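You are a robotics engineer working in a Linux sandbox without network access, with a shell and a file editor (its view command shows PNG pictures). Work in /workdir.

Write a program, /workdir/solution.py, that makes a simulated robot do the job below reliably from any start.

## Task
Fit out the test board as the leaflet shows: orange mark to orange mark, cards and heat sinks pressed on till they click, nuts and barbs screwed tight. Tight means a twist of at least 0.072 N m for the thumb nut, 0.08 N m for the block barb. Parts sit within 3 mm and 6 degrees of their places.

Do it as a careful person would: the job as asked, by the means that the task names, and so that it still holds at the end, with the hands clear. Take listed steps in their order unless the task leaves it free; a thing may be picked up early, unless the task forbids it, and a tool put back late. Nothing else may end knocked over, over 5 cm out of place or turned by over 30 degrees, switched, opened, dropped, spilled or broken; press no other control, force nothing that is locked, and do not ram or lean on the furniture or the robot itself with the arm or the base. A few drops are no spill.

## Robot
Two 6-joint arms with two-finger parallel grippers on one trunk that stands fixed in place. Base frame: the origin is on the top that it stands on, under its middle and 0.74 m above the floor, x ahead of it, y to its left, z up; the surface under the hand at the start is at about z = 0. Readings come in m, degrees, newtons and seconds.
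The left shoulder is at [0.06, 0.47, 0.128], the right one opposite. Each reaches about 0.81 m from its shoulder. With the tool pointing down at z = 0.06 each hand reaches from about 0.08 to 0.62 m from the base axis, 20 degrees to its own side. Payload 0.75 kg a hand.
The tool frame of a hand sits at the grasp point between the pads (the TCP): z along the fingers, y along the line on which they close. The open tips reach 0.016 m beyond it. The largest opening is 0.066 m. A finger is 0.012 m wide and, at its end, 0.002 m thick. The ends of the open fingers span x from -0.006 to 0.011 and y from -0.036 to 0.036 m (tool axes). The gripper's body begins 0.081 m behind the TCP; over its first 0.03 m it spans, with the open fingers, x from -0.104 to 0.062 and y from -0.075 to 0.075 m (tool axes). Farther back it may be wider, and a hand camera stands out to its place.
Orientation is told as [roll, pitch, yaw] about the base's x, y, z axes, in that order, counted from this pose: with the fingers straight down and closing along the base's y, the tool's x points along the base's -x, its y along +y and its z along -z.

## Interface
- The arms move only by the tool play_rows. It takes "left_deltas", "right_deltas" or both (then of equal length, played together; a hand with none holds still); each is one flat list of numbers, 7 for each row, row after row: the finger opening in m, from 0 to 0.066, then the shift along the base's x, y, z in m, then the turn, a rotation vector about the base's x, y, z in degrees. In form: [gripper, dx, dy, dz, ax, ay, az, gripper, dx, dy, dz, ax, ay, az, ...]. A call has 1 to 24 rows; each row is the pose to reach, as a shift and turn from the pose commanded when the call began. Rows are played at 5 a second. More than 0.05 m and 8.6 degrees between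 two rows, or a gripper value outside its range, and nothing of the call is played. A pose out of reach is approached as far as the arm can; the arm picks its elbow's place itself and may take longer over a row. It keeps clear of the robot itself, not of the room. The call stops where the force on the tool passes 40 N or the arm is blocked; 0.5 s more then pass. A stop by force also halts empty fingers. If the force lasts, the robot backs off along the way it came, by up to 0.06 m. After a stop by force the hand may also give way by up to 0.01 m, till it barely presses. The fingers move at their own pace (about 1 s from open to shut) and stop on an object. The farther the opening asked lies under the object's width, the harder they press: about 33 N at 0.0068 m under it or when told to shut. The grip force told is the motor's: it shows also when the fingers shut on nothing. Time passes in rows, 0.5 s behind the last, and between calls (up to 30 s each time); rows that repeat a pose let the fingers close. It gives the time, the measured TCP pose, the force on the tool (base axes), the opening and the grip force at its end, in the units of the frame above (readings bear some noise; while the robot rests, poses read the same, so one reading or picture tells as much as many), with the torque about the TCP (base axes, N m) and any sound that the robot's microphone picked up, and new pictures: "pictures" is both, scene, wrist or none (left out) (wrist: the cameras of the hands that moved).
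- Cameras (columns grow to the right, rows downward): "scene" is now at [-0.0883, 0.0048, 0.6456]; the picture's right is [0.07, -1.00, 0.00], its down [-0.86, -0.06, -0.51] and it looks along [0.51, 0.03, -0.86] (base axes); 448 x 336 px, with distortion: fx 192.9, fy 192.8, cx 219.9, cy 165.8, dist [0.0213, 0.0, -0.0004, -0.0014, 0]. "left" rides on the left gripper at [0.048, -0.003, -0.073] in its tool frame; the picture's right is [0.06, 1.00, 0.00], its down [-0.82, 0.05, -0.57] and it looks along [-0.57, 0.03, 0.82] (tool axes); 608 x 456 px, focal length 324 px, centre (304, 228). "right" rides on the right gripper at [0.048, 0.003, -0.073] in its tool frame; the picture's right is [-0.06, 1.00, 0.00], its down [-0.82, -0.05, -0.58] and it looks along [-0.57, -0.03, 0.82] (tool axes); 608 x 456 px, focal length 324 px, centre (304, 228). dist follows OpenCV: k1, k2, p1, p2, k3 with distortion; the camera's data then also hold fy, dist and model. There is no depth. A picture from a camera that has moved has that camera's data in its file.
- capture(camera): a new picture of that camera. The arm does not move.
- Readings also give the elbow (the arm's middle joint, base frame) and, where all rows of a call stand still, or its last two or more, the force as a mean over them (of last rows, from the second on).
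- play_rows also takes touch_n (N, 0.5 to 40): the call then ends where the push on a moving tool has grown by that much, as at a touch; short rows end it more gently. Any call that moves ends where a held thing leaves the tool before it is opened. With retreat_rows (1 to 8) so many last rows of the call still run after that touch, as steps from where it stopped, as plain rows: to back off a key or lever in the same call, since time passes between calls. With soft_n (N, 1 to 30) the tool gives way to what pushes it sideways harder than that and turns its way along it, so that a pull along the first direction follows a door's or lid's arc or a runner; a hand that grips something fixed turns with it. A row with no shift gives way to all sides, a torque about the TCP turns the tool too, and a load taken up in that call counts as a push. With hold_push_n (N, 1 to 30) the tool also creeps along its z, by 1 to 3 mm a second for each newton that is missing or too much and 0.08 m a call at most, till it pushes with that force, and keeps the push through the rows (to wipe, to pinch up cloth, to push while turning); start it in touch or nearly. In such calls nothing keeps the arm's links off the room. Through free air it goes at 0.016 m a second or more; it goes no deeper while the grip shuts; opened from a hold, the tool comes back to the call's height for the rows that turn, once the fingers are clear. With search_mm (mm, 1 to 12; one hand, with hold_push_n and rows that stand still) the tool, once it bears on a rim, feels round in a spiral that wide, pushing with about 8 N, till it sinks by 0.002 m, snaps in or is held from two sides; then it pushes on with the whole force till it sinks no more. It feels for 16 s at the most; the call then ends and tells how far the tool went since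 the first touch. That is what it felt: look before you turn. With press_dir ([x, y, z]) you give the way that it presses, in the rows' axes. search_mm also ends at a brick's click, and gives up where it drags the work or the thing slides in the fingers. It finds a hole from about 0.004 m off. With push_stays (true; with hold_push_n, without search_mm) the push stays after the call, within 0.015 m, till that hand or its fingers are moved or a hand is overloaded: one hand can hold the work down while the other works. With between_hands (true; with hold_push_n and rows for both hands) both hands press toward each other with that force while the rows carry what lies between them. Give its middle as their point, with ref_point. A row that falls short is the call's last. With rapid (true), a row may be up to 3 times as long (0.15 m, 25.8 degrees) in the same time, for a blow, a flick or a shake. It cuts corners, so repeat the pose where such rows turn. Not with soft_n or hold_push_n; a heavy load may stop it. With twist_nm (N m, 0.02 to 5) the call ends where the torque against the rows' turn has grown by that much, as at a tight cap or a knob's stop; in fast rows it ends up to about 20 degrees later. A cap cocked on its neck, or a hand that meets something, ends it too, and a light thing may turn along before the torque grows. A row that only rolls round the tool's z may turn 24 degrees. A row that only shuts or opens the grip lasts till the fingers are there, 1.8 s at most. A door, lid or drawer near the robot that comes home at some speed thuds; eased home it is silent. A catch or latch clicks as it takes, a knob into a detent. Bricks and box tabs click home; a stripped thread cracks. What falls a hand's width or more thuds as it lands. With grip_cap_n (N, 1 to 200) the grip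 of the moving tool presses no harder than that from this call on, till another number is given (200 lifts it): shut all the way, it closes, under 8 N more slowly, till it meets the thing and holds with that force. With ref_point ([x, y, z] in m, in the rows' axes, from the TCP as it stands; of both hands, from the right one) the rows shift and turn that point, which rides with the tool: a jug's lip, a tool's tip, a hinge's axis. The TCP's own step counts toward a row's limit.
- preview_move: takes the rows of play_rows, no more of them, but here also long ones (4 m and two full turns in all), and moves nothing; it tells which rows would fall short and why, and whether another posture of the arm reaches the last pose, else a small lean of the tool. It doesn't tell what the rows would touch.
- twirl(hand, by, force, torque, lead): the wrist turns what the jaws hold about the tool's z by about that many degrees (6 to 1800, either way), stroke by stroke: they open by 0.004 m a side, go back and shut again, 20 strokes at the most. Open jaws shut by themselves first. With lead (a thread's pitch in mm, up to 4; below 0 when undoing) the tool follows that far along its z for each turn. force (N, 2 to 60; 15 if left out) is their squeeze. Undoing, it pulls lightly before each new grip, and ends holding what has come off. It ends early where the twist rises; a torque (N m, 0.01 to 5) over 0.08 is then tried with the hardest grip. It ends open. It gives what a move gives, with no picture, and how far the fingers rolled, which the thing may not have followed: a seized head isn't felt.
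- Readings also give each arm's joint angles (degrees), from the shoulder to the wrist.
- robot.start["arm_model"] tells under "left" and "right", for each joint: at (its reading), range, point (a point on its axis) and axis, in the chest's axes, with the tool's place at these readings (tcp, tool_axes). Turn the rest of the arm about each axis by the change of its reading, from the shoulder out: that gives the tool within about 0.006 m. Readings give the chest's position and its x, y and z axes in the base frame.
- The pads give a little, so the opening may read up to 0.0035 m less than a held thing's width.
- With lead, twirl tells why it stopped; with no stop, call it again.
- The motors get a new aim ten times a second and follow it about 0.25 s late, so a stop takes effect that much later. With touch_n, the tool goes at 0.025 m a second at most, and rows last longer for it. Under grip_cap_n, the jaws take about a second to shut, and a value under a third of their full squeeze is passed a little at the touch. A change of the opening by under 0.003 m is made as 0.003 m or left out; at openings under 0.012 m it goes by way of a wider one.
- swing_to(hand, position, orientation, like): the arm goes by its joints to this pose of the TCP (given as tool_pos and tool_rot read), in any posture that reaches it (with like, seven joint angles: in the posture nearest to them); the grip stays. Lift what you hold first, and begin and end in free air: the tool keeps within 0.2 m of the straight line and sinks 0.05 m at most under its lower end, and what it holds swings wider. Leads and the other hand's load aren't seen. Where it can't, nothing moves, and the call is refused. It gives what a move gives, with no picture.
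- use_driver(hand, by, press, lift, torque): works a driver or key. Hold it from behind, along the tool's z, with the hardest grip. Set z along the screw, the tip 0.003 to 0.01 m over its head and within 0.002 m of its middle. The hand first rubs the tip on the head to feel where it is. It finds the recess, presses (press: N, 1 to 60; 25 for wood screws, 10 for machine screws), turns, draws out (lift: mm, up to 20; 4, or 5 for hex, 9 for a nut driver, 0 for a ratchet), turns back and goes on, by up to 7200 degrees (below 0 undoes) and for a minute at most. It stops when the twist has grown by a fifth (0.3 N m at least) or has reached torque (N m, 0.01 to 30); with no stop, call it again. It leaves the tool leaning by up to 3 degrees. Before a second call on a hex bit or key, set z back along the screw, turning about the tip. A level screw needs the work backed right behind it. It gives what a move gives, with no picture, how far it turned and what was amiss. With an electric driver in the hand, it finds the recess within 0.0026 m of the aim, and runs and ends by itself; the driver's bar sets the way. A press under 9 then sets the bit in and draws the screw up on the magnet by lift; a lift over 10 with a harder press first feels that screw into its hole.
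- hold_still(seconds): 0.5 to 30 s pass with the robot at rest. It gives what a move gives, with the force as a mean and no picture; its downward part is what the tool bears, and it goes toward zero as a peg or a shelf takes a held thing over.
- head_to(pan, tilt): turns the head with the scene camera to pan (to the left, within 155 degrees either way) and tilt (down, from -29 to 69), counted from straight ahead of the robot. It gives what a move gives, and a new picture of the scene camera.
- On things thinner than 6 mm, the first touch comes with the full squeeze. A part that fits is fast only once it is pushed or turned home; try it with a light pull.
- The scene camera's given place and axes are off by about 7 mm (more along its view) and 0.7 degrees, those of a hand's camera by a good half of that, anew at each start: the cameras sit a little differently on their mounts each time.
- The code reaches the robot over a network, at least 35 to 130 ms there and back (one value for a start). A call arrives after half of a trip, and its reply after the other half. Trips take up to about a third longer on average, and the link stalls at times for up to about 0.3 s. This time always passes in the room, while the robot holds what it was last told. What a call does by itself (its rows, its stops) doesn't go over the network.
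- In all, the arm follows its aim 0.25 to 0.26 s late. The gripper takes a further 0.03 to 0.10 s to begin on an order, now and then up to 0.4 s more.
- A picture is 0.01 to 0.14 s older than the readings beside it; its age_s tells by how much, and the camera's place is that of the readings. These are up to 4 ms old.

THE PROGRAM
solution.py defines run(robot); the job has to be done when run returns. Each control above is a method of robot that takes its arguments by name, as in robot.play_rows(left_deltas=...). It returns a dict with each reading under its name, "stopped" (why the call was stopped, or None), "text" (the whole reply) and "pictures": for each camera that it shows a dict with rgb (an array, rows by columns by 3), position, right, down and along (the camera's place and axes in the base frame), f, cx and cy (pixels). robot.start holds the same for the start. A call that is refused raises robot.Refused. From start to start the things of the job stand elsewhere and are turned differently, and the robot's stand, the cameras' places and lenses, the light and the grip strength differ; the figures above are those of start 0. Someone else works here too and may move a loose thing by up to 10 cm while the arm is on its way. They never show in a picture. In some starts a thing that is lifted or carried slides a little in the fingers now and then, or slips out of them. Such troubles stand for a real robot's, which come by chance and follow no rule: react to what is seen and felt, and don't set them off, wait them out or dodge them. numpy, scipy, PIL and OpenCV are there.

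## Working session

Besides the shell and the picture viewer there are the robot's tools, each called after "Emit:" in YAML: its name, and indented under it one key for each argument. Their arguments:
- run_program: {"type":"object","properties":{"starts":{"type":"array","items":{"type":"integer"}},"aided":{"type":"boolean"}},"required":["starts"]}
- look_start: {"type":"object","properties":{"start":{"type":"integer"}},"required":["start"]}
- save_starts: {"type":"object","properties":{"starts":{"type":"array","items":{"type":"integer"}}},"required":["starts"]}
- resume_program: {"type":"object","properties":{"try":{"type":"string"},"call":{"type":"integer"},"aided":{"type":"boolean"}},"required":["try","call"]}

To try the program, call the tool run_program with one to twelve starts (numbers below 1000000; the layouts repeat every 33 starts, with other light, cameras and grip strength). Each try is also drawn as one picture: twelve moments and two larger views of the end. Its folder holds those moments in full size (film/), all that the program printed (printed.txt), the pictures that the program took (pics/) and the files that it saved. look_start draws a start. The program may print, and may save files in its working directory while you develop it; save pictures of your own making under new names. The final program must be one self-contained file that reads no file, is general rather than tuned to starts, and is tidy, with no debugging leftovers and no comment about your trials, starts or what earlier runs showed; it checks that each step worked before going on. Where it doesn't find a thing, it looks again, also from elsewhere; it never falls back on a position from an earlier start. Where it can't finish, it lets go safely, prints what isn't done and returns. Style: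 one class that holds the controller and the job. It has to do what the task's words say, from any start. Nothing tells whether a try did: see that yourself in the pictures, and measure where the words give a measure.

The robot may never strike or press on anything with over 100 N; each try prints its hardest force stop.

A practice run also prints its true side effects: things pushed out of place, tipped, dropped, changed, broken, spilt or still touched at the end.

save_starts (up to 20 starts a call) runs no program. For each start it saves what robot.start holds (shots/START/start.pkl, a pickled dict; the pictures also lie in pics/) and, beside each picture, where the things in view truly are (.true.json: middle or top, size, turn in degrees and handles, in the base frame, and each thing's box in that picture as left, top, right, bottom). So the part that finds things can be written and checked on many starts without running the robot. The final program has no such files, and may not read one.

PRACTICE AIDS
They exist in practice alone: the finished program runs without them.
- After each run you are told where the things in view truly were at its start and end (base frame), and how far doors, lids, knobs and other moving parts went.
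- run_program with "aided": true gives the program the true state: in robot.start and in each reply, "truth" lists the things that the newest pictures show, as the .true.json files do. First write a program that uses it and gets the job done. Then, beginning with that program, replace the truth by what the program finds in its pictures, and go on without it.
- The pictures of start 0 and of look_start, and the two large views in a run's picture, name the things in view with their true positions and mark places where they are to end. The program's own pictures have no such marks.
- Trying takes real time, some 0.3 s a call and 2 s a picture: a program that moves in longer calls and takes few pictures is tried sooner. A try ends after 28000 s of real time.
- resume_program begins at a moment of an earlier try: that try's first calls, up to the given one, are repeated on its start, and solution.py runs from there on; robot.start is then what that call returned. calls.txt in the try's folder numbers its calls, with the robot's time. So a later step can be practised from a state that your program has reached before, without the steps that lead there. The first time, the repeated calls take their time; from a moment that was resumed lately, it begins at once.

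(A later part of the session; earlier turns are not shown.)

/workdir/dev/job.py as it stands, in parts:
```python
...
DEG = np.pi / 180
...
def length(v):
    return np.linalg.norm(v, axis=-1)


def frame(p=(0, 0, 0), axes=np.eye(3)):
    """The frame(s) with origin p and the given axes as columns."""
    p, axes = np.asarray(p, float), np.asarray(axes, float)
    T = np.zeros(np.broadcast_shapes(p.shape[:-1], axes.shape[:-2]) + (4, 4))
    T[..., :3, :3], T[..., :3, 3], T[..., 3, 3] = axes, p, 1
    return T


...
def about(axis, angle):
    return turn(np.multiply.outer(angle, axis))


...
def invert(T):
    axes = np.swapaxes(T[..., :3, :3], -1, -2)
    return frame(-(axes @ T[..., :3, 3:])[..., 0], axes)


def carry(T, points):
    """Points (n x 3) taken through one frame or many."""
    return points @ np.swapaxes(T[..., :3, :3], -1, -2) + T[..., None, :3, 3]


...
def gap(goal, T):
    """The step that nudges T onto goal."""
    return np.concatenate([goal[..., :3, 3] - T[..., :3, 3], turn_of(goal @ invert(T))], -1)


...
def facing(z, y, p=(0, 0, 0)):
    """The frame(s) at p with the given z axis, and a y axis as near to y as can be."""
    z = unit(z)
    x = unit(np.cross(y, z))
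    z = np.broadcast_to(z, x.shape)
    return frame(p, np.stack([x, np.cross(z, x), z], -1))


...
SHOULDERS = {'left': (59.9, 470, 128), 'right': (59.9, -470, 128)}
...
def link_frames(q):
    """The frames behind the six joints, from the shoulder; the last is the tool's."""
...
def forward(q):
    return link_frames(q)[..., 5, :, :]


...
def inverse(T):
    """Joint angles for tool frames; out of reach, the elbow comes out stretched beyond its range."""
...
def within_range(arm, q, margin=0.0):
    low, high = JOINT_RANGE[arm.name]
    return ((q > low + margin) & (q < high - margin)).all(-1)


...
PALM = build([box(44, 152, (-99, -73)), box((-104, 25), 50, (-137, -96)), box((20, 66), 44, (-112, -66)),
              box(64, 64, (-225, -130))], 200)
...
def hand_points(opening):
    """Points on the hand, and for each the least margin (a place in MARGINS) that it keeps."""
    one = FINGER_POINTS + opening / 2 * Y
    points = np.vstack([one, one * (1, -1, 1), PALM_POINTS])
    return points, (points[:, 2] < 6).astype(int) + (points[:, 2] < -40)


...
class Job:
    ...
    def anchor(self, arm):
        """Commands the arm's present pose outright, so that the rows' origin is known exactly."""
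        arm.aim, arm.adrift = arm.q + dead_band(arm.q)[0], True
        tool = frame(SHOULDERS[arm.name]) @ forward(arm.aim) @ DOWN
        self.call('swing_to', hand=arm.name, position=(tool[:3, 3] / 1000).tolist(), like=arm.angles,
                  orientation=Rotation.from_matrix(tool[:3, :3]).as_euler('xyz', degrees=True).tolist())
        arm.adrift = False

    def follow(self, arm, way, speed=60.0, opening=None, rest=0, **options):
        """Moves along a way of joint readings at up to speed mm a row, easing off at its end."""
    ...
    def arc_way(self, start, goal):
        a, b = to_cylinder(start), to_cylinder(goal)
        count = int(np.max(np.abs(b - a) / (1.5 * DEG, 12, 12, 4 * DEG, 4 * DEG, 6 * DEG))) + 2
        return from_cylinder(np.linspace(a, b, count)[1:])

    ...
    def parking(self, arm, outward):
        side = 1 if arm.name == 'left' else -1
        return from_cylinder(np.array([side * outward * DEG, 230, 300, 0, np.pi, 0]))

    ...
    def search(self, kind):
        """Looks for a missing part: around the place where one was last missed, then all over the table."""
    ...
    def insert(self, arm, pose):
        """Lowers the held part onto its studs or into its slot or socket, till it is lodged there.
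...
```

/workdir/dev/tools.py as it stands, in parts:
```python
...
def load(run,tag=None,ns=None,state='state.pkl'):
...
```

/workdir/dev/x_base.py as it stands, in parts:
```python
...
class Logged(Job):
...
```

```bash
cd /workdir && cat src/30_camera.py src/35_fit.py
```

```text
# ------------------------------------------------------------------------------------ pictures

def project(view, points):
    """Pixels and depths of world points (... x 3)."""
    local = (points - view.pose[:3, 3]) @ view.pose[:3, :3]
    return local[..., :2] / np.maximum(local[..., 2:], 1.0) * view.f + view.centre, local[..., 2]


def on_level(view, pixels, height):
    """Where the rays through the pixels meet the level plane at that height."""
    flat = (np.asarray(pixels, float) - view.centre) / view.f
    rays = flat @ view.pose[:3, :2].T + view.pose[:3, 2]
    return view.pose[:3, 3] + rays * ((height - view.pose[2, 3]) / np.minimum(rays[..., 2:], -1e-3))


def from_above(view, image, corner, shape, cell, height):
    """The image laid on a level plane: rows run along x and columns along y, from the corner."""
    plane = np.array([[0, cell, corner[0]], [cell, 0, corner[1]], [0, 0, height]], float)
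    plane[:, 2] -= view.pose[:3, 3]
    lens = np.array([[view.f, 0, view.centre[0]], [0, view.f, view.centre[1]], [0, 0, 1]])
    return cv2.warpPerspective(image, lens @ view.pose[:3, :3].T @ plane, (shape[1], shape[0]),
                               flags=cv2.INTER_LINEAR | cv2.WARP_INVERSE_MAP)


def is_green(rgb):
    rgb = rgb.astype(np.float32)
    return (rgb[..., 1] > 1.1 * rgb[..., 0]) & (rgb[..., 1] > 1.04 * rgb[..., 2]) & (rgb[..., 1] > 25)


def bright_pads(view, slack):
    """Small bright spots on green ground, as points on the board's plane."""
    cell, corner = 0.4, np.array([-90.0, -130.0]) - slack
    shape = ((np.array([240, 260]) + 2 * slack) / cell).astype(int)
    flat = from_above(view, view.rgb, corner, shape, cell, BOARD_TOP)
    red = flat[..., 0].astype(np.float32)
    sharp, around = cv2.GaussianBlur(red, (0, 0), 2) + 12, cv2.medianBlur(flat[::4, ::4].copy(), 5)
    spot = np.log(sharp / (cv2.GaussianBlur(red, (0, 0), 6) + 12))
    ground = is_green(around)
    ground &= around[..., 1] > 0.55 * np.median(np.r_[around[ground, 1], 0])
    i, j = np.nonzero(((spot == cv2.dilate(spot, np.ones((5, 5)))) & (spot > 0.05))[1:-1, 1:-1])
    i, j = i + 1, j + 1
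    i, j = np.array([i, j])[:, ground[i // 4, j // 4] & (sharp[i, j] > 1.2 * (around[i // 4, j // 4, 0] + 12.0))]
    di, dj = (spot[i + 1, j] - spot[i - 1, j]) / 2, (spot[i, j + 1] - spot[i, j - 1]) / 2
    ii, jj = spot[i + 1, j] + spot[i - 1, j] - 2 * spot[i, j], spot[i, j + 1] + spot[i, j - 1] - 2 * spot[i, j]
    ij = (spot[i + 1, j + 1] + spot[i - 1, j - 1] - spot[i + 1, j - 1] - spot[i - 1, j + 1]) / 4
    det = np.maximum(ii * jj - ij * ij, 1e-12)
    peaks = np.c_[i - (jj * di - ij * dj) / det, j - (ii * dj - ij * di) / det]
    return peaks[det > 0.12 * (ii + jj) ** 2] * cell + corner


def match_pads(spots, slack):
    """Lays the spots on the board's pads by the turn, scale and shift that most of them vote for."""
    if slack > 15:
        middle = spots[np.argmax((length(spots[:, None] - spots) < 45).sum(1))]
        trials = grid(np.arange(-10, 10.1, 1.25) * DEG, np.arange(0.86, 1.15, 0.02))
    else:
        middle, trials = np.median(spots, 0), grid([0], [1])
    near = np.argsort(length(spots - middle))[:45 if slack > 15 else 120]
    best, bins = (0, None), int(2 * slack) + 1
    for angle, scale in trials:
        moved = middle + scale * (spots - middle) @ about(Z, angle)[:2, :2].T
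        votes = np.round((PADS[:, None] - moved[near]).reshape(-1, 2) + slack).astype(int)
        votes = votes[((votes >= 0) & (votes < bins)).all(1)]
        count = np.bincount(votes[:, 0] * bins + votes[:, 1], minlength=bins ** 2).reshape(bins, bins)
        count = cv2.GaussianBlur(count.astype(np.float32), (3, 3), 0.8)
        if count.max() > best[0]:
            best = count.max(), moved + np.unravel_index(count.argmax(), count.shape) - slack
    return best[1], near


def pixel_slopes(view, points, pivot):
    """How the pixels of world points move when the points shift, and turn about the pivot (n x 2 x 6)."""
    pixels, depth = project(view, points)
    flat = (pixels - view.centre) / view.f
    shift = (view.pose[:3, :2].T - flat[..., None] * view.pose[:3, 2]) * (view.f / depth)[:, None, None]
    return np.concatenate([shift, np.cross((points - pivot)[:, None], shift)], -1)


def locate_by_pads(view, slack):
    """The camera's frame and its covariance from the pads that it sees, or None.

    slack: how far (mm) the pads may lie from where the view's present frame expects them."""
    spots = bright_pads(view, slack)
    if len(spots) < 14:
        return None
    pixels = project(view, np.c_[spots, np.full(len(spots), BOARD_TOP)])[0]
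    laid, near = match_pads(spots, slack)
    if laid is None:
        return None
    trial, tree = Record(**vars(view)), cKDTree(PADS)
    leeway = np.diag(np.r_[[slack] * 3, [slack / 300] * 3] ** -2.0)
    for k, limit in enumerate((1.4, 1.4, 1.4, 1.0, 0.8, 0.6)):
        distance, index = tree.query(laid)
        used = distance < limit
        if k == 0:
            used &= np.isin(np.arange(len(spots)), near)
        if used.sum() < 10:
            return None
        points = np.c_[PADS[index[used]], np.full(used.sum(), BOARD_TOP)]
        for _ in range(3):
            miss = pixels[used] - project(trial, points)[0]
            slope = -pixel_slopes(trial, points, trial.pose[:3, 3])
            weight = 1 / 0.25 ** 2 / (1 + (length(miss) / (0.4 + np.median(length(miss)))) ** 2)
            normal = np.einsum('n,nai,naj->ij', weight, slope, slope) + leeway
            right = np.einsum('n,nai,na->i', weight, slope, miss) + leeway @ gap(view.pose, trial.pose)
            trial.pose = nudged(trial.pose, np.linalg.solve(normal, right))
        laid = on_level(trial, pixels, BOARD_TOP)[:, :2]
    if used.sum() < 11 + 0.2 * len(spots):
        return None
    return trial.pose, np.linalg.inv(normal)


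# ------------------------------------------------------------------------------------ fitting models to pictures

def tone_of(view):
    """The picture, slightly smoothed. Also notes its grain."""
    if not hasattr(view, 'tone'):
        view.tone = cv2.GaussianBlur(view.rgb, (0, 0), 0.7)
        steps = np.diff(view.tone[:160:2, ::4].astype(float), axis=0)
        view.grain = float(np.mean(np.sort(length(steps), None)[:steps.size // 5])) / 2 + 0.1
    return view.tone


def edge_strength(view, slope, brightness):
    """From 0 to 1: how sure a slope of the tone is an edge, in shade as in light."""
    slope = np.maximum(slope - 0.7 * view.grain, 0)
    return slope / (slope + 1.5 * view.grain + 0.015 * (brightness + 25))


def unhidden(view, points, blockers):
    pixels, depth = project(view, points)
    clear = (depth > 20) & ((pixels > 3) & (pixels < np.array(view.rgb.shape[1::-1]) - 4)).all(1)
    for model, T in blockers:
        back = invert(T)
        clear[clear] = ~hidden_by(model, (back @ view.pose)[:3, 3], carry(back, points[clear]))
    return clear


def edges_in_view(model, T, view, blockers=()):
    """The model's visible edge points: places, pixels, normals in the picture, and lengths in pixels."""
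    edges = model.edges
    sight = unit((invert(T) @ view.pose)[:3, 3] - edges[:, :3])
    left, right = (sight * edges[:, 6:9]).sum(1), (sight * edges[:, 9:12]).sum(1)
    edges = edges[np.where(edges[:, 12] > 0, left * right < 0, np.maximum(left, right) > 0.12)]
    edges = edges[unhidden(view, carry(T, edges[:, :3]), [(model, T), *blockers])]
    points = carry(T, edges[:, :3])
    pixels = project(view, points)[0]
    along = project(view, points + (edges[:, 3:6] * edges[:, 13:]) @ T[:3, :3].T)[0] - pixels
    return points, pixels, unit(along)[:, ::-1] * (1, -1), length(along)


def edge_profiles(view, pixels, normals, reach):
    """The edges that cross each point's normal within reach: offsets and strengths from 0 to 1."""
    offsets = np.arange(-reach - 2, reach + 3, dtype=float)
    spots = (pixels[:, None, None] + offsets[:, None, None] * normals[:, None, None]
             + np.array([-1.0, 0, 1])[:, None] * (normals[:, ::-1] * (1, -1))[:, None, None]).astype(np.float32)
    tone = cv2.remap(tone_of(view), spots.reshape(len(pixels), -1, 2), None, cv2.INTER_LINEAR,
                     borderMode=cv2.BORDER_REPLICATE).reshape(len(pixels), -1, 3, 3).astype(np.float32)
    across = length((tone[:, 2:] - tone[:, :-2]).mean(2)) / 2
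    sideways = length(tone[:, 1:-1, 2] - tone[:, 1:-1, 0])[:, 1:-1] / 2
    before, here, after = across[:, :-2], across[:, 1:-1], across[:, 2:]
    peak = (here > before) & (here >= after)
    fine = np.where(peak, (after - before) / np.maximum(4 * here - 2 * before - 2 * after, 1e-9), 0)
    return offsets[2:-2] + fine, peak * edge_strength(view, here - 0.8 * sideways, tone[:, 2:-2, 1, 1])


def fit_edges(sights, T, doubt, prior=None, reaches=(4, 2, 2)):
    """Lays a model's edges on those in the pictures.

    sights: (model, view, blockers) for each picture; doubt: the covariance of the prior frame.
    Gives the frame, its covariance and the share of the edges that the pictures bear out."""
    prior, stiffness = T if prior is None else prior, np.linalg.inv(doubt)
    normal, share = stiffness, 0.0
    for reach in reaches:
        rows = []
        for model, view, blockers in sights:
            points, pixels, normals, sizes = edges_in_view(model, T, view, blockers)
            if len(points):
                slopes = np.einsum('na,nai->ni', normals, pixel_slopes(view, points, T[:3, 3]))
                rows.append((slopes, sizes, *edge_profiles(view, pixels, normals, reach)))
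        if not rows:
            return T, doubt, 0.0
        slopes, sizes, offsets, strengths = (np.concatenate(column) for column in zip(*rows))
        step, pull, each = np.zeros(6), gap(prior, T), np.arange(len(slopes))
        for width in np.geomspace(0.55 * reach, 0.6, 5):
            misses = offsets - (slopes @ step)[:, None]
            votes = strengths * np.exp(-0.5 * (misses / width) ** 2)
            best = votes.argmax(1)
            weight = votes[each, best] * strengths[each, best] * sizes / 8 / 0.4 ** 2
            normal = stiffness + slopes.T @ (weight[:, None] * slopes)
            step = np.linalg.solve(normal, stiffness @ pull + slopes.T @ (weight * offsets[each, best]))
        T, share = nudged(T, step), sizes @ votes[each, best] / sizes.sum()
    return T, np.linalg.inv(normal), share


def doubt_of(shift, degrees):
    """A covariance from the spreads along and about the three axes."""
    return np.diag(np.r_[np.broadcast_to(shift, 3), np.broadcast_to(degrees, 3) * DEG] ** 2)


def doubt_along(ray, depth, sideways, degrees):
    """A covariance with one spread along a ray and another across it."""
    doubt = doubt_of(sideways, degrees)
    doubt[:3, :3] += (depth ** 2 - sideways ** 2) * np.outer(unit(ray), unit(ray))
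    return doubt
```

```bash
cd /workdir && cat > dev/x_self.py <<'EOF'
from x_base import *
def go(robot):
    j=Logged(robot); rnd=np.random.default_rng(j.start_no); out=[]
    for arm in j.arms: j.anchor(arm); j.follow(arm,j.arc_way(arm.q,j.parking(arm,25)),50); j.anchor(arm)
    for arm in j.arms:
        sh=np.array(SHOULDERS[arm.name]); side=np.sign(sh[1]); n=0
        while n<330:
            mode=n%3
            centre=sh[:2] if mode<2 else np.zeros(2)
            a=rnd.uniform(-2.2,2.2) if mode<2 else rnd.uniform(-0.6,2.6)*side
            d=np.array([np.cos(a),np.sin(a),0]); z=rnd.choice([rnd.uniform(5,60),rnd.uniform(5,330)])
            lean=rnd.uniform(0,1)**1.3*1.5; az=rnd.uniform(0,7)
            R=facing(-Z*np.cos(lean)+np.sin(lean)*np.array([np.cos(az),np.sin(az),0]),about(Z,rnd.uniform(0,7))[:3,1])
            rs=np.arange(330,20,-8) if mode<2 else np.arange(280,0,-8)
            T=frame(np.r_[centre,z]+rs[:,None]*d-sh,R[:3,:3]); q=inverse(T); ok=within_range(arm,q,1*DEG)&(carry(T,PALM.corners)[...,2].min(1)+128>5)
            if ok.sum()<8: continue
            last=np.flatnonzero(ok)[-1]; first=last
            while first>0 and ok[first-1] and last-first<18: first-=1
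            if last-first<8 or rs[last]>(230 if mode<2 else 150): continue
            way=j.arc_way(arm.aim,q[first]); way=way[np.linspace(0,len(way)-1,6).round().astype(int)[1:]]
            rows=np.vstack([way,q[first+1:last+1]])
            steps=gap(forward(rows),forward(arm.aim)); deltas=np.c_[np.full(len(rows),0.066),steps[:,:3]/1000,steps[:,3:]/DEG]
            try: r=robot.preview_move(**{arm.name+'_deltas':deltas.ravel().tolist()})
            except robot.Refused as e: print('refused',e); n+=1; continue
            out.append((arm.name,mode,rows,r['text'])); n+=1
            if n<12: print(arm.name,mode,len(rows),r['text'][:700])
    pickle.dump(out,open('self.pkl','wb'))
EOF
cat > solution.py <<'EOF'
import sys; sys.path.insert(0,'/workdir/dev')
from x_self import go
def run(robot): go(robot)
EOF
```

```text
(no output)
```

Emit:
run_program:
  starts: [0,1]
  aided: true

```text
start 0: the program ran to its end; ended at 42 s after 666 calls; force stops 0; side effects: none; picture: runs/025_start0/film.png
truly, at the start (base frame, m): processor middle [0.243, -0.183, 0.016], turned 0.0 degrees; water block middle [0.416, -0.236, 0.014], turned -174.0 degrees; mounting spring middle [0.43, -0.151, 0.009], turned -143.0 degrees; narrow heat sink middle [0.298, 0.428, 0.007], turned 167.0 degrees; long heat sink middle [0.055, 0.15, 0.007], turned 35.0 degrees; square heat sink middle [0.487, 0.466, 0.008], turned -48.0 degrees; thumb nut middle [0.193, 0.047, 0.008], turned 87.0 degrees; thumb nut middle [0.136, -0.098, 0.008], turned 3.0 degrees; thumb nut middle [0.068, -0.311, 0.008], turned -9.0 degrees; thumb nut middle [0.069, -0.225, 0.008], turned 89.0 degrees; block barb middle [0.317, -0.274, 0.014], turned -47.0 degrees; block barb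 middle [0.564, -0.176, 0.01], turned 1.0 degrees; memory stick middle [0.295, 0.308, 0.022], turned -90.0 degrees; memory stick middle [0.295, 0.276, 0.022], turned -90.0 degrees; memory stick middle [0.295, 0.244, 0.022], turned 90.0 degrees; memory stick middle [0.295, 0.212, 0.022], turned -90.0 degrees
truly, at the end (base frame, m): processor middle [0.243, -0.183, 0.016], turned 0.0 degrees; water block middle [0.416, -0.236, 0.014], turned -174.0 degrees; narrow heat sink middle [0.298, 0.428, 0.007], turned 167.0 degrees; long heat sink middle [0.055, 0.15, 0.007], turned 35.0 degrees; square heat sink middle [0.487, 0.466, 0.008], turned -48.0 degrees; thumb nut middle [0.193, 0.047, 0.008], turned 87.0 degrees; thumb nut middle [0.136, -0.098, 0.008], turned 3.0 degrees; thumb nut middle [0.068, -0.311, 0.008], turned -9.0 degrees; thumb nut middle [0.069, -0.225, 0.008], turned 89.0 degrees; block barb middle [0.317, -0.274, 0.014], turned -47.0 degrees; block barb middle [0.564, -0.176, 0.01], turned 1.0 degrees; memory stick middle [0.295, 0.308, 0.022], turned -90.0 degrees; memory stick middle [0.295, 0.276, 0.022], turned -90.0 degrees; memory stick middle [0.295, 0.244, 0.022], turned 90.0 degrees; memory stick middle [0.295, 0.212, 0.022], turned -90.0 degrees; graphics card middle [0.499, 0.262, 0.008], turned -87.0 degrees

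start 1: the program ran to its end; ended at 52 s after 666 calls; force stops 0; side effects: none; picture: runs/025_start1/film.png
truly, at the start (base frame, m): processor middle [0.242, -0.209, 0.012], turned 0.0 degrees; water block middle [0.438, -0.254, 0.014], turned 152.0 degrees; mounting spring middle [0.329, -0.236, 0.013], turned -124.0 degrees; mounting spring middle [0.462, -0.139, 0.009], turned 139.0 degrees; narrow heat sink middle [0.12, 0.072, 0.007], turned 43.0 degrees; long heat sink middle [0.176, 0.358, 0.007], turned 162.0 degrees; square heat sink middle [0.498, 0.442, 0.008], turned -74.0 degrees; thumb nut middle [0.481, -0.068, 0.008], turned 85.0 degrees; thumb nut middle [0.17, -0.122, 0.008], turned 155.0 degrees; thumb nut middle [0.212, -0.102, 0.013], turned -111.0 degrees; thumb nut middle [0.036, -0.138, 0.008], turned 23.0 degrees; block barb middle [0.145, -0.054, 0.01], turned -110.0 degrees; block barb middle [0.378, -0.144, 0.01], turned -125.0 degrees; memory stick middle [0.295, 0.308, 0.022], turned -90.0 degrees; memory stick middle [0.295, 0.276, 0.022], turned -90.0 degrees; memory stick middle [0.295, 0.244, 0.022], turned 90.0 degrees
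truly, at the end (base frame, m): processor middle [0.242, -0.209, 0.012], turned 0.0 degrees; water block middle [0.438, -0.254, 0.014], turned 152.0 degrees; narrow heat sink middle [0.12, 0.072, 0.007], turned 43.0 degrees; long heat sink middle [0.176, 0.358, 0.007], turned 162.0 degrees; square heat sink middle [0.498, 0.442, 0.008], turned -74.0 degrees; thumb nut middle [0.17, -0.122, 0.008], turned 155.0 degrees; thumb nut middle [0.212, -0.102, 0.013], turned -111.0 degrees; thumb nut middle [0.036, -0.138, 0.008], turned 23.0 degrees; block barb middle [0.145, -0.054, 0.01], turned -110.0 degrees; block barb middle [0.378, -0.144, 0.01], turned -125.0 degrees; memory stick middle [0.295, 0.308, 0.022], turned -90.0 degrees; memory stick middle [0.295, 0.276, 0.022], turned -90.0 degrees; memory stick middle [0.295, 0.244, 0.022], turned 90.0 degrees; memory stick middle [0.295, 0.212, 0.022], turned -90.0 degrees; graphics card middle [0.487, 0.257, 0.008], turned 90.0 degrees; gold bent tube middle [0.323, -0.541, 0.041], turned -27.0 degrees
```

```bash
cd /workdir && head -c 3500 runs/025_start0/out.txt; python3 - <<'EOF'
import pickle,re,collections
c=collections.Counter()
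for s in (0,1):
    for name,mode,rows,text in pickle.load(open(f'/workdir/runs/025_start{s}/self.pkl','rb')):
        for m in re.findall(r'row \d+: ([^;)]*)',text): c[(name,mode,re.sub(r'[\d.]+','#',m))]+=1
for k,v in sorted(c.items()): print(k,v)
EOF
```

```text
left 0 23 left hand would fall short: row 16, 17, 18, 19, 20, 21, 22, 23 (row 16: the arm would meet the robot's body; short by 0.009 m and 0.0 degrees; no clear posture reaches the last pose from here)
left 1 23 left hand would fall short: row 20, 21, 22, 23 (row 20: the arm would meet the robot's body; short by 0.01 m and 0.0 degrees; no clear posture reaches the last pose from here)
left 2 23 left hand would fall short: row 19, 20, 21, 22, 23 (row 19: the arm would meet the robot's body; short by 0.005 m and 0.0 degrees; no clear posture reaches the last pose from here)
left 0 23 left hand would fall short: row 23 (row 23: the arm would meet the robot's body; short by 0.007 m and 0.0 degrees; no clear posture reaches the last pose from here; it does with the tool turned by [12.0, 27.0, 4.0] degrees about the base axes)
left 1 18 left hand would fall short: row 5, 6, 7, 8, 9, 10, 11, 12, 13, 14, 15, 16, 17, 18 (row 5: joint 6 at its end (1 is at the shoulder); short by 0.004 m and 32.0 degrees; another posture of the arm reaches the last pose)
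left 2 23 left hand would fall short: row 23 (row 23: the arm would meet the robot's body; short by 0.007 m and 0.0 degrees; no clear posture reaches the last pose from here; it does with the tool turned by [-4.0, 14.0, -3.0] degrees about the base axes)
left 0 19 left hand would fall short: row 19 (row 19: the arm would meet the robot's body; short by 0.005 m and 0.0 degrees; no clear posture reaches the last pose from here; it does with the tool turned by [7.0, -11.0, -6.0] degrees about the base axes)
left 1 23 left hand would fall short: row 12, 13, 14, 15, 16, 17, 18, 19, 20, 21, 22, 23 (row 12: the arm would meet the robot's body; short by 0.008 m and 0.0 degrees; no clear posture reaches the last pose from here)
left 2 19 left hand would fall short: row 5, 6, 7, 8, 9, 10, 11, 12, 13, 14, 15, 16, 17, 18, 19 (row 5: joint 5 at its end (1 is at the shoulder); short by 0.036 m and 93.0 degrees; no clear posture reaches the last pose from here)
left 0 23 left hand would fall short: row 16, 17, 18, 19, 20, 21, 22, 23 (row 16: the arm would meet the robot's body; short by 0.004 m and 0.0 degrees; no clear posture reaches the last pose from here)
left 1 23 every row is in reach
right 0 19 right hand would fall short: row 16, 17, 18, 19 (row 16: the arm would meet the robot's body; short by 0.004 m and 0.0 degrees; no clear posture reaches the last pose from here; it does with the tool turned by [10.0, -4.0, -28.0] degrees about the base axes)
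right 1 23 right hand would fall short: row 23 (row 23: the arm would meet the robot's body; short by 0.007 m and 0.0 degrees; no clear posture reaches the last pose from here; it does with the tool turned by [-8.0, 13.0, 0.0] degrees about the base axes)
right 2 22 every row is in reach
right 0 23 right hand would fall short: row 15, 16, 17, 18, 19, 20, 21, 22, 23 (row 15: the arm would meet the robot's body; short by 0.007 m and 0.0 degrees; no clear posture reaches the last pose from here)
right 1 23 right hand would fall short: row 22, 23 (row 22: the arm would meet the robot's body; short by 0.006 m and 0.0 degrees; no clear posture reaches the last pose from here; it does with the tool turned by [-14.0, 6.0, 2.0] degrees about the base axes)
right 2 23 right hand would fall short: row 21, 22, 23 (row 21: the arm would meet the robot's body; short by 0.008 m and 0.0 degrees; no clear posture reaches the last pose from here)
right 0 23 every row is in re('left', 0, 'joint # at its end (# is at the shoulder') 23
('left', 0, "the arm would meet the robot's body") 127
('left', 1, 'joint # at its end (# is at the shoulder') 18
('left', 1, "the arm would meet the robot's body") 135
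('left', 2, 'joint # at its end (# is at the shoulder') 28
('left', 2, 'joint #, # at its end (# is at the shoulder') 1
('left', 2, 'the arm is stretched') 2
('left', 2, "the arm would meet the robot's body") 36
('right', 0, 'joint # at its end (# is at the shoulder') 20
('right', 0, "the arm would meet the robot's body") 132
('right', 1, 'joint # at its end (# is at the shoulder') 20
('right', 1, "the arm would meet the robot's body") 116
('right', 2, 'joint # at its end (# is at the shoulder') 27
('right', 2, 'the arm is stretched') 3
('right', 2, "the arm would meet the robot's body") 41
```

```bash
cd /workdir && cat > dev/s1.py <<'EOF'
from tools import *
import re
B=[];OK=[]
for s in (0,1):
    for name,mode,rows,text in pickle.load(open(f'/workdir/runs/025_start{s}/self.pkl','rb')):
        m=re.search(r'\(row (\d+): ([^;]*); short by ([\d.]+) m',text)
        k=int(m.group(1))-1 if m else len(rows)
        if k>5: OK.append((name,mode,rows[5:k]))
        if m and 'body' in m.group(2) and k>5: B.append((name,mode,rows[k-1],rows[k]))
pickle.dump((B,OK),open('/workdir/dev/self.pkl','wb'))
print(len(B),len(OK))
for name,mode,q0,q1 in sorted(B,key=lambda b:forward(b[3])[2,3])[::6]:
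    sh=np.array(SHOULDERS[name]); L=frame(sh)@link_frames(q1); T=L[5]
    c=sh[:2] if mode<2 else np.zeros(2)
    pts=hand_points(66)[0]; P=carry(T,pts); r=length(P[:,:2]-c)
    i=np.argmin(r); w=L[4][:3,3]
    print(name,mode,'tcp r %.0f z %.0f'%(length(T[:2,3]-c),T[2,3]),'az %.0f'%np.degrees(np.arctan2(*(T[:2,3]-c)[::-1])),'nearest r %.0f z %.0f'%(r[i],P[i,2]),pts[i].round(),'wrist r %.0f z %.0f'%(length(w[:2]-c),w[2]),np.degrees(q1).round())
EOF
cd dev && python3 s1.py
```

```text
559 1150
right 0 tcp r 178 z 5 az -25 nearest r 108 z 76 [-22.  76. -73.] wrist r 186 z 202 [ -35.  -12.  153.   13.   43. -140.]
right 1 tcp r 154 z 7 az -26 nearest r 91 z 78 [ 66.  22. -66.] wrist r 180 z 192 [ -2. -11. 155. -24.  51.   8.]
left 2 tcp r 80 z 7 az 10 nearest r 50 z 18 [-2. 35. 16.] wrist r 209 z 158 [ -71.   29.  103.  -53.   55. -166.]
right 0 tcp r 162 z 8 az -33 nearest r 97 z 120 [  66.   22. -112.] wrist r 162 z 208 [-33. -18. 157.  -0.  42. -35.]
left 0 tcp r 146 z 9 az 85 nearest r 102 z 74 [ 66.  22. -66.] wrist r 204 z 185 [ 59.  -5. 150.  22.  59. -71.]
right 0 tcp r 178 z 10 az -38 nearest r 98 z 113 [  66.   22. -112.] wrist r 161 z 203 [-54. -17. 157.  23.  40. -43.]
left 1 tcp r 194 z 11 az -20 nearest r 100 z 95 [ 22.  76. -99.] wrist r 165 z 204 [ -33.  -17.  156.   22.   35. -100.]
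right 1 tcp r 162 z 12 az -31 nearest r 94 z 123 [  66.   22. -112.] wrist r 169 z 195 [ -3. -14. 156. -30.  49.   4.]
right 1 tcp r 146 z 13 az 16 nearest r 100 z 105 [ 22. -76. -73.] wrist r 209 z 202 [ 13.  -8. 148.   2.  58.  53.]
left 0 tcp r 154 z 14 az 62 nearest r 95 z 104 [-22. -76. -73.] wrist r 205 z 197 [ 42.  -8. 150.  18.  58.  92.]
right 1 tcp r 170 z 16 az 42 nearest r 93 z 123 [  66.   22. -112.] wrist r 156 z 214 [ 37. -21. 157.   7.  41. -20.]
left 1 tcp r 162 z 17 az -5 nearest r 90 z 126 [  66.   22. -112.] wrist r 154 z 216 [  1. -22. 157.  -6.  43. -23.]
right 1 tcp r 178 z 18 az 36 nearest r 107 z 117 [ 22. -76. -99.] wrist r 178 z 218 [ 37. -17. 153.  -1.  44.  55.]
right 1 tcp r 146 z 19 az 33 nearest r 59 z 126 [-104.  -25.  -96.] wrist r 170 z 217 [ 31. -19. 154.   2.  51. 151.]
left 1 tcp r 154 z 20 az -60 nearest r 109 z 99 [ 22.  76. -73.] wrist r 241 z 168 [-30.   4. 144. -25.  70. -31.]
left 0 tcp r 178 z 21 az 14 nearest r 102 z 94 [ 22.  76. -73.] wrist r 180 z 220 [ 15. -17. 152.  -1.  46. -61.]
right 1 tcp r 138 z 22 az -8 nearest r 103 z 16 [ -2. -35.  16.] wrist r 233 z 189 [ 11.  -1. 144. -13.  69. 147.]
right 1 tcp r 170 z 23 az 61 nearest r 94 z 120 [ 22. -76. -99.] wrist r 162 z 222 [ 63. -22. 155.  -3.  44.  60.]
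left 1 tcp r 138 z 24 az -85 nearest r 105 z 37 [  8. -35.  16.] wrist r 259 z 155 [-57.   9. 140. -19.  77.  96.]
left 1 tcp r 170 z 25 az 28 nearest r 100 z 106 [ 22. -76. -73.] wrist r 186 z 215 [ 47. -15. 152. -20.  53.  83.]
right 0 tcp r 146 z 26 az -1 nearest r 108 z 22 [ 8. 35. 16.] wrist r 226 z 206 [ 10.  -6. 145.  -9.  66. -42.]
right 0 tcp r 154 z 27 az -26 nearest r 113 z 103 [-22. -76. -73.] wrist r 251 z 154 [  9.   9. 142. -27.  76. 149.]
right 0 tcp r 138 z 28 az 11 nearest r 71 z 94 [ 66.  22. -66.] wrist r 138 z 227 [ 11. -29. 159.  -0.  50.  -8.]
right 2 tcp r 80 z 29 az -72 nearest r 47 z 47 [-2. 35. 16.] wrist r 236 z 143 [ 72.  17. 131.  87.  50. -33.]
right 1 tcp r 146 z 29 az -14 nearest r 109 z 34 [ -2. -35.  16.] wrist r 246 z 193 [-31.  -0. 142.  13.  72.  78.]
left 1 tcp r 162 z 30 az -84 nearest r 84 z 85 [ 22. -76. -73.] wrist r 199 z 170 [-39.  -2. 152. -39.  67. 134.]
left 1 tcp r 162 z 31 az -64 nearest r 93 z 114 [ 22. -76. -73.] wrist r 189 z 228 [-71. -17. 150.   7.  55.  67.]
left 1 tcp r 170 z 32 az -6 nearest r 103 z 103 [-22. -76. -73.] wrist r 217 z 192 [-39.  -4. 147.  31.  65.  63.]
left 1 tcp r 178 z 32 az -23 nearest r 86 z 114 [ 15.  76. -99.] wrist r 146 z 226 [ -35.  -27.  158.   17.   42. -106.]
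left 0 tcp r 170 z 33 az 2 nearest r 112 z 101 [ 22.  76. -73.] wrist r 179 z 230 [ 13. -20. 152. -12.  52. -28.]
left 0 tcp r 138 z 34 az -36 nearest r 56 z 119 [-104.   25.  -96.] wrist r 171 z 207 [  -0.  -16.  155.  -27.   63. -115.]
right 1 tcp r 194 z 35 az -85 nearest r 92 z 96 [ 22.  76. -99.] wrist r 164 z 194 [-46. -14. 157. -49.  53. -10.]
right 1 tcp r 170 z 36 az -64 nearest r 102 z 103 [ 22.  76. -73.] wrist r 171 z 233 [-53. -22. 153. -12.  51. -36.]
left 0 tcp r 138 z 37 az -52 nearest r 74 z 109 [ 66.  22. -66.] wrist r 154 z 236 [-54. -27. 155.   1.  56. -22.]
left 2 tcp r 88 z 38 az -1 nearest r 50 z 49 [ 10. -37.  10.] wrist r 225 z 144 [ -71.   21.  122. -103.   40.   91.]
left 1 tcp r 154 z 39 az 87 nearest r 77 z 122 [ 66.  22. -95.] wrist r 162 z 196 [ 41. -15. 158.  38.  63. -58.]
right 0 tcp r 130 z 41 az 49 nearest r 83 z 116 [ 66. -22. -66.] wrist r 190 z 222 [ 28. -16. 150.  15.  67. -14.]
right 1 tcp r 162 z 41 az -51 nearest r 111 z 111 [-22. -76. -73.] wrist r 227 z 205 [-23.  -5. 145. -24.  70. 156.]
right 2 tcp r 64 z 43 az -9 nearest r 29 z 57 [ 8. 35. 16.] wrist r 235 z 124 [ 69.  25. 121.  98.  55. -91.]
right 1 tcp r 170 z 43 az -1 nearest r 80 z 130 [ 15.  76. -99.] wrist r 150 z 229 [ 24. -26. 157. -28.  52. -53.]
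right 1 tcp r 146 z 44 az 7 nearest r 110 z 46 [ 8. 35. 16.] wrist r 237 z 221 [  3.  -7. 142.   3.  72. -63.]
left 0 tcp r 162 z 45 az -48 nearest r 94 z 122 [ 22.  76. -73.] wrist r 178 z 243 [-53. -22. 150.   5.  57. -95.]
right 0 tcp r 146 z 45 az -27 nearest r 108 z 47 [12. 40. -0.] wrist r 241 z 185 [  6.   1. 143. -24.  78.  -6.]
right 0 tcp r 130 z 46 az -91 nearest r 112 z 71 [-2. 35. 16.] wrist r 279 z 129 [-59.  17. 136. -20.  90. -96.]
right 0 tcp r 186 z 47 az -29 nearest r 97 z 137 [ 22.  76. -99.] wrist r 170 z 236 [-50. -23. 152.  25.  52. -94.]
right 0 tcp r 162 z 49 az -21 nearest r 96 z 133 [-22.  76. -73.] wrist r 195 z 244 [ -29.  -19.  147.    7.   62. -117.]
left 0 tcp r 154 z 49 az 14 nearest r 91 z 126 [ 66. -22. -72.] wrist r 175 z 229 [-15. -20. 152.  25.  63.   0.]
right 0 tcp r 122 z 49 az 29 nearest r 106 z 30 [  8. -33.  16.] wrist r 251 z 194 [ 13.   0. 141.  10.  82. -24.]
left 0 tcp r 170 z 50 az 43 nearest r 93 z 148 [ 15.  76. -99.] wrist r 167 z 250 [ 43. -26. 151.  -0.  54. -89.]
left 0 tcp r 146 z 51 az 0 nearest r 45 z 184 [-104.   25. -137.] wrist r 140 z 251 [   3.  -33.  155.   -2.   56. -151.]
left 1 tcp r 114 z 52 az -68 nearest r 83 z 142 [ 66. -22. -66.] wrist r 206 z 229 [-64. -14. 147.  -3.  74.  17.]
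left 1 tcp r 130 z 52 az -55 nearest r 91 z 140 [ 66.  22. -66.] wrist r 207 z 236 [-50. -15. 146.  -4.  72. -14.]
left 0 tcp r 130 z 53 az -4 nearest r 61 z 118 [ 66.  22. -66.] wrist r 129 z 252 [  0. -36. 157.  -3.  59.  -9.]
right 0 tcp r 162 z 54 az -30 nearest r 92 z 153 [ 22.  76. -99.] wrist r 161 z 253 [-32. -28. 152.   2.  56. -55.]
left 1 tcp r 170 z 54 az -36 nearest r 96 z 150 [-22.  76. -99.] wrist r 163 z 254 [ -37.  -27.  151.    1.   54. -127.]
right 0 tcp r 130 z 55 az -1 nearest r 101 z 40 [ 8. 35. 16.] wrist r 260 z 186 [ 23.   3. 139. -15.  85.  10.]
right 0 tcp r 138 z 56 az 46 nearest r 76 z 168 [-104.  -25.  -96.] wrist r 171 z 252 [ 49. -25. 150.  -2.  65. 143.]
left 0 tcp r 130 z 56 az -2 nearest r 103 z 37 [  8. -35.  16.] wrist r 272 z 169 [-28.   8. 137.  16.  88. -22.]
left 1 tcp r 154 z 57 az 31 nearest r 87 z 141 [ 22. -76. -73.] wrist r 181 z 235 [ 61. -20. 151. -25.  66.  87.]
left 1 tcp r 170 z 58 az -17 nearest r 86 z 121 [ 22. -76. -73.] wrist r 178 z 227 [-52. -19. 152.  33.  64.  35.]
left 2 tcp r 80 z 58 az -14 nearest r 43 z 49 [ 8. 35. 16.] wrist r 191 z 202 [-74.  22. 105. -59.  44. -70.]
right 0 tcp r 162 z 59 az 38 nearest r 94 z 159 [ 22.  76. -99.] wrist r 162 z 258 [ 35. -29. 151.   2.  57. -53.]
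right 1 tcp r 154 z 59 az -24 nearest r 97 z 133 [-22. -76. -73.] wrist r 185 z 252 [-10. -22. 148. -12.  65. 144.]
right 0 tcp r 162 z 60 az 48 nearest r 90 z 131 [ 22.  76. -73.] wrist r 165 z 258 [ 56. -28. 151.  -7.  59. -48.]
right 2 tcp r 72 z 63 az 16 nearest r 42 z 52 [  8. -35.  16.] wrist r 229 z 164 [68. 31. 98. 69. 67. 39.]
right 0 tcp r 170 z 66 az 26 nearest r 79 z 150 [-22. -76. -99.] wrist r 147 z 258 [ 43. -32. 153. -18.  56. 130.]
right 1 tcp r 146 z 71 az 54 nearest r 94 z 164 [ 22.  76. -73.] wrist r 204 z 260 [ 46. -19. 144.   6.  73. -70.]
left 1 tcp r 130 z 73 az 36 nearest r 108 z 71 [ -2. -35.  16.] wrist r 299 z 175 [ 45.  11. 131.  -6.  97. 167.]
left 0 tcp r 162 z 77 az -11 nearest r 59 z 150 [ 22. -76. -99.] wrist r 111 z 264 [-32. -43. 158.  21.  55.  55.]
left 2 tcp r 56 z 82 az -8 nearest r 30 z 73 [ -2. -35.  16.] wrist r 189 z 223 [-74.  22. 100. -54.  58. 104.]
right 2 tcp r 80 z 85 az -94 nearest r 32 z 94 [ -6.  48. -21.] wrist r 191 z 161 [ 74.  29. 103.  60.  89.  36.]
right 1 tcp r 130 z 89 az 96 nearest r 73 z 132 [ 66. -22. -66.] wrist r 193 z 219 [ 45. -14. 150.  31.  86. -43.]
left 1 tcp r 186 z 93 az 75 nearest r 84 z 89 [ 22.  76. -99.] wrist r 192 z 117 [  12.   12.  154.   56.   91. -164.]
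right 0 tcp r 98 z 97 az -21 nearest r 60 z 100 [ 8. 35. 16.] wrist r 198 z 269 [-16. -22. 144.  -2.  88. -61.]
right 0 tcp r 146 z 101 az -95 nearest r 103 z 115 [-11. -47. -17.] wrist r 253 z 175 [-49.   5. 141. -32.  97. 164.]
left 0 tcp r 130 z 104 az -5 nearest r 87 z 184 [ 66.  22. -66.] wrist r 209 z 267 [ 25. -19. 142. -19.  88.   3.]
left 0 tcp r 82 z 110 az -36 nearest r 43 z 196 [ 66.  22. -66.] wrist r 153 z 296 [-30. -36. 147.  -2.  89. -25.]
left 1 tcp r 82 z 111 az 9 nearest r 52 z 115 [ -2. -35.  16.] wrist r 182 z 283 [ -0. -27. 145.   4.  93. 113.]
right 0 tcp r 82 z 116 az -17 nearest r 38 z 207 [-22.  76. -73.] wrist r 130 z 309 [  -7.  -43.  148.   -4.   89. -120.]
left 1 tcp r 82 z 120 az -9 nearest r 33 z 194 [-22. -59. -74.] wrist r 82 z 320 [-10. -56. 151.   0.  86. 132.]
left 1 tcp r 98 z 127 az -34 nearest r 13 z 221 [-22.  76. -99.] wrist r 92 z 319 [ -69.  -54.  150.   16.   87. -121.]
right 1 tcp r 50 z 134 az 45 nearest r 33 z 135 [ -3. -33.  10.] wrist r 129 z 318 [ 43. -43. 147.   1. 100. 136.]
left 1 tcp r 50 z 137 az 12 nearest r 37 z 138 [ 8. 33. 16.] wrist r 234 z 212 [ 24.  -5. 143.  -3. 111.  -0.]
left 0 tcp r 58 z 141 az -34 nearest r 19 z 141 [ 8. 35. 16.] wrist r 156 z 309 [ -7. -36. 145.  -8. 103. -44.]
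left 1 tcp r 82 z 144 az -121 nearest r 34 z 178 [ 20.  51. -32.] wrist r 158 z 298 [-68. -34. 146. -20. 103. -23.]
right 2 tcp r 48 z 149 az -93 nearest r 11 z 138 [ -3. -38.   7.] wrist r 214 z 165 [  71.   25.  110.   84.   90. -113.]
left 0 tcp r 50 z 153 az -12 nearest r 5 z 378 [ -32.  -32. -225.] wrist r 50 z 353 [-12. -65. 147.   0.  98. 138.]
right 2 tcp r 24 z 159 az -44 nearest r 7 z 127 [ -2. -33.  16.] wrist r 220 z 176 [ 70.  29.  99.  82.  92. -60.]
left 0 tcp r 42 z 164 az -55 nearest r 7 z 181 [ 15.  44. -11.] wrist r 67 z 362 [-68. -60. 144.   3. 104. -74.]
right 0 tcp r 98 z 171 az -108 nearest r 58 z 174 [12. 40. -0.] wrist r 233 z 235 [-57. -10. 141. -25. 116.  -7.]
left 2 tcp r 16 z 180 az -17 nearest r 19 z 165 [-2. 33. 16.] wrist r 199 z 247 [-73.  15. 106. -80.  67. -48.]
right 1 tcp r 50 z 182 az 18 nearest r 6 z 280 [ 22.  76. -73.] wrist r 128 z 362 [ 44. -45. 139.  -7. 111. -69.]
left 0 tcp r 26 z 190 az -55 nearest r 8 z 309 [-72.  25. -96.] wrist r 122 z 362 [ -25.  -47.  140.   -4.  117. -152.]
left 0 tcp r 58 z 197 az 90 nearest r 9 z 249 [ 49. -22. -66.] wrist r 70 z 374 [ -4. -59. 141.  19. 119. -35.]
```

```bash
cd /workdir && cat > dev/s2.py <<'EOF'
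from tools import *
B,OK=pickle.load(open('self.pkl','rb'))
pts=hand_points(66)[0]
def feats(name,q):
    L=link_frames(q); P=carry(L[...,5,:,:],pts)   # from shoulder
    return P,carry(invert(L[...,1,:,:]),P)
def clear(P,U,R1,H1,R2,R3,H3):
    r=length(P[...,:2]); z=P[...,2]+128
    a=np.maximum(r-R1,z-H1).min(-1); c=np.maximum(r-R3,z-H3).min(-1)
    b=(np.sqrt(U[...,0]**2+U[...,1]**2+(U[...,2]-np.clip(U[...,2],0,300))**2)-R2).min(-1)
    return np.minimum(np.minimum(a,b),c)
Q1=np.array([b[3] for b in B if b[1]<2]); Q0=np.vstack([o[2] for o in OK if o[1]<2])
low=forward(Q0)[:,2,3]+128<70; Q0=Q0[low]; F1=feats(0,Q1); F0=feats(0,Q0); print(len(Q1),len(Q0))
res=[]
for R1 in (108,112,116):
  for H1 in (50,80,110,125):
    for R2 in (70,80,90,100):
      for R3,H3 in ((0,0),(100,150),(105,160),(108,130),(100,170)):
        c1=clear(*F1,R1,H1,R2,R3,H3); c0=clear(*F0,R1,H1,R2,R3,H3); res.append(((c1>0).sum(),(c0<0).sum(),c1.max().round(),R1,H1,R2,R3,H3))
res.sort(key=lambda r:r[0]*40+r[1])
for r in res[:12]: print(r)
for r in sorted(res)[:8]: print(r)
EOF
cd dev && python3 s2.py
```

```text
496 5076
(np.int64(4), np.int64(706), np.float64(2.0), 116, 110, 70, 0, 0)
(np.int64(4), np.int64(736), np.float64(2.0), 116, 110, 80, 0, 0)
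(np.int64(4), np.int64(788), np.float64(2.0), 116, 110, 90, 0, 0)
(np.int64(3), np.int64(853), np.float64(2.0), 116, 110, 70, 100, 150)
(np.int64(3), np.int64(856), np.float64(2.0), 116, 110, 80, 100, 150)
(np.int64(3), np.int64(860), np.float64(2.0), 116, 110, 90, 100, 150)
(np.int64(3), np.int64(863), np.float64(2.0), 116, 110, 100, 0, 0)
(np.int64(3), np.int64(866), np.float64(2.0), 116, 110, 100, 100, 150)
(np.int64(3), np.int64(875), np.float64(2.0), 116, 110, 70, 100, 170)
(np.int64(3), np.int64(875), np.float64(2.0), 116, 110, 80, 100, 170)
(np.int64(3), np.int64(875), np.float64(2.0), 116, 110, 90, 100, 170)
(np.int64(3), np.int64(875), np.float64(2.0), 116, 110, 100, 100, 170)
(np.int64(1), np.int64(1029), np.float64(1.0), 116, 125, 70, 100, 150)
(np.int64(1), np.int64(1032), np.float64(1.0), 116, 125, 80, 100, 150)
(np.int64(1), np.int64(1036), np.float64(1.0), 116, 125, 90, 100, 150)
(np.int64(1), np.int64(1041), np.float64(1.0), 116, 125, 100, 0, 0)
(np.int64(1), np.int64(1041), np.float64(1.0), 116, 125, 100, 100, 150)
(np.int64(1), np.int64(1044), np.float64(1.0), 116, 125, 70, 100, 170)
(np.int64(1), np.int64(1044), np.float64(1.0), 116, 125, 80, 100, 170)
(np.int64(1), np.int64(1044), np.float64(1.0), 116, 125, 90, 100, 170)
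```

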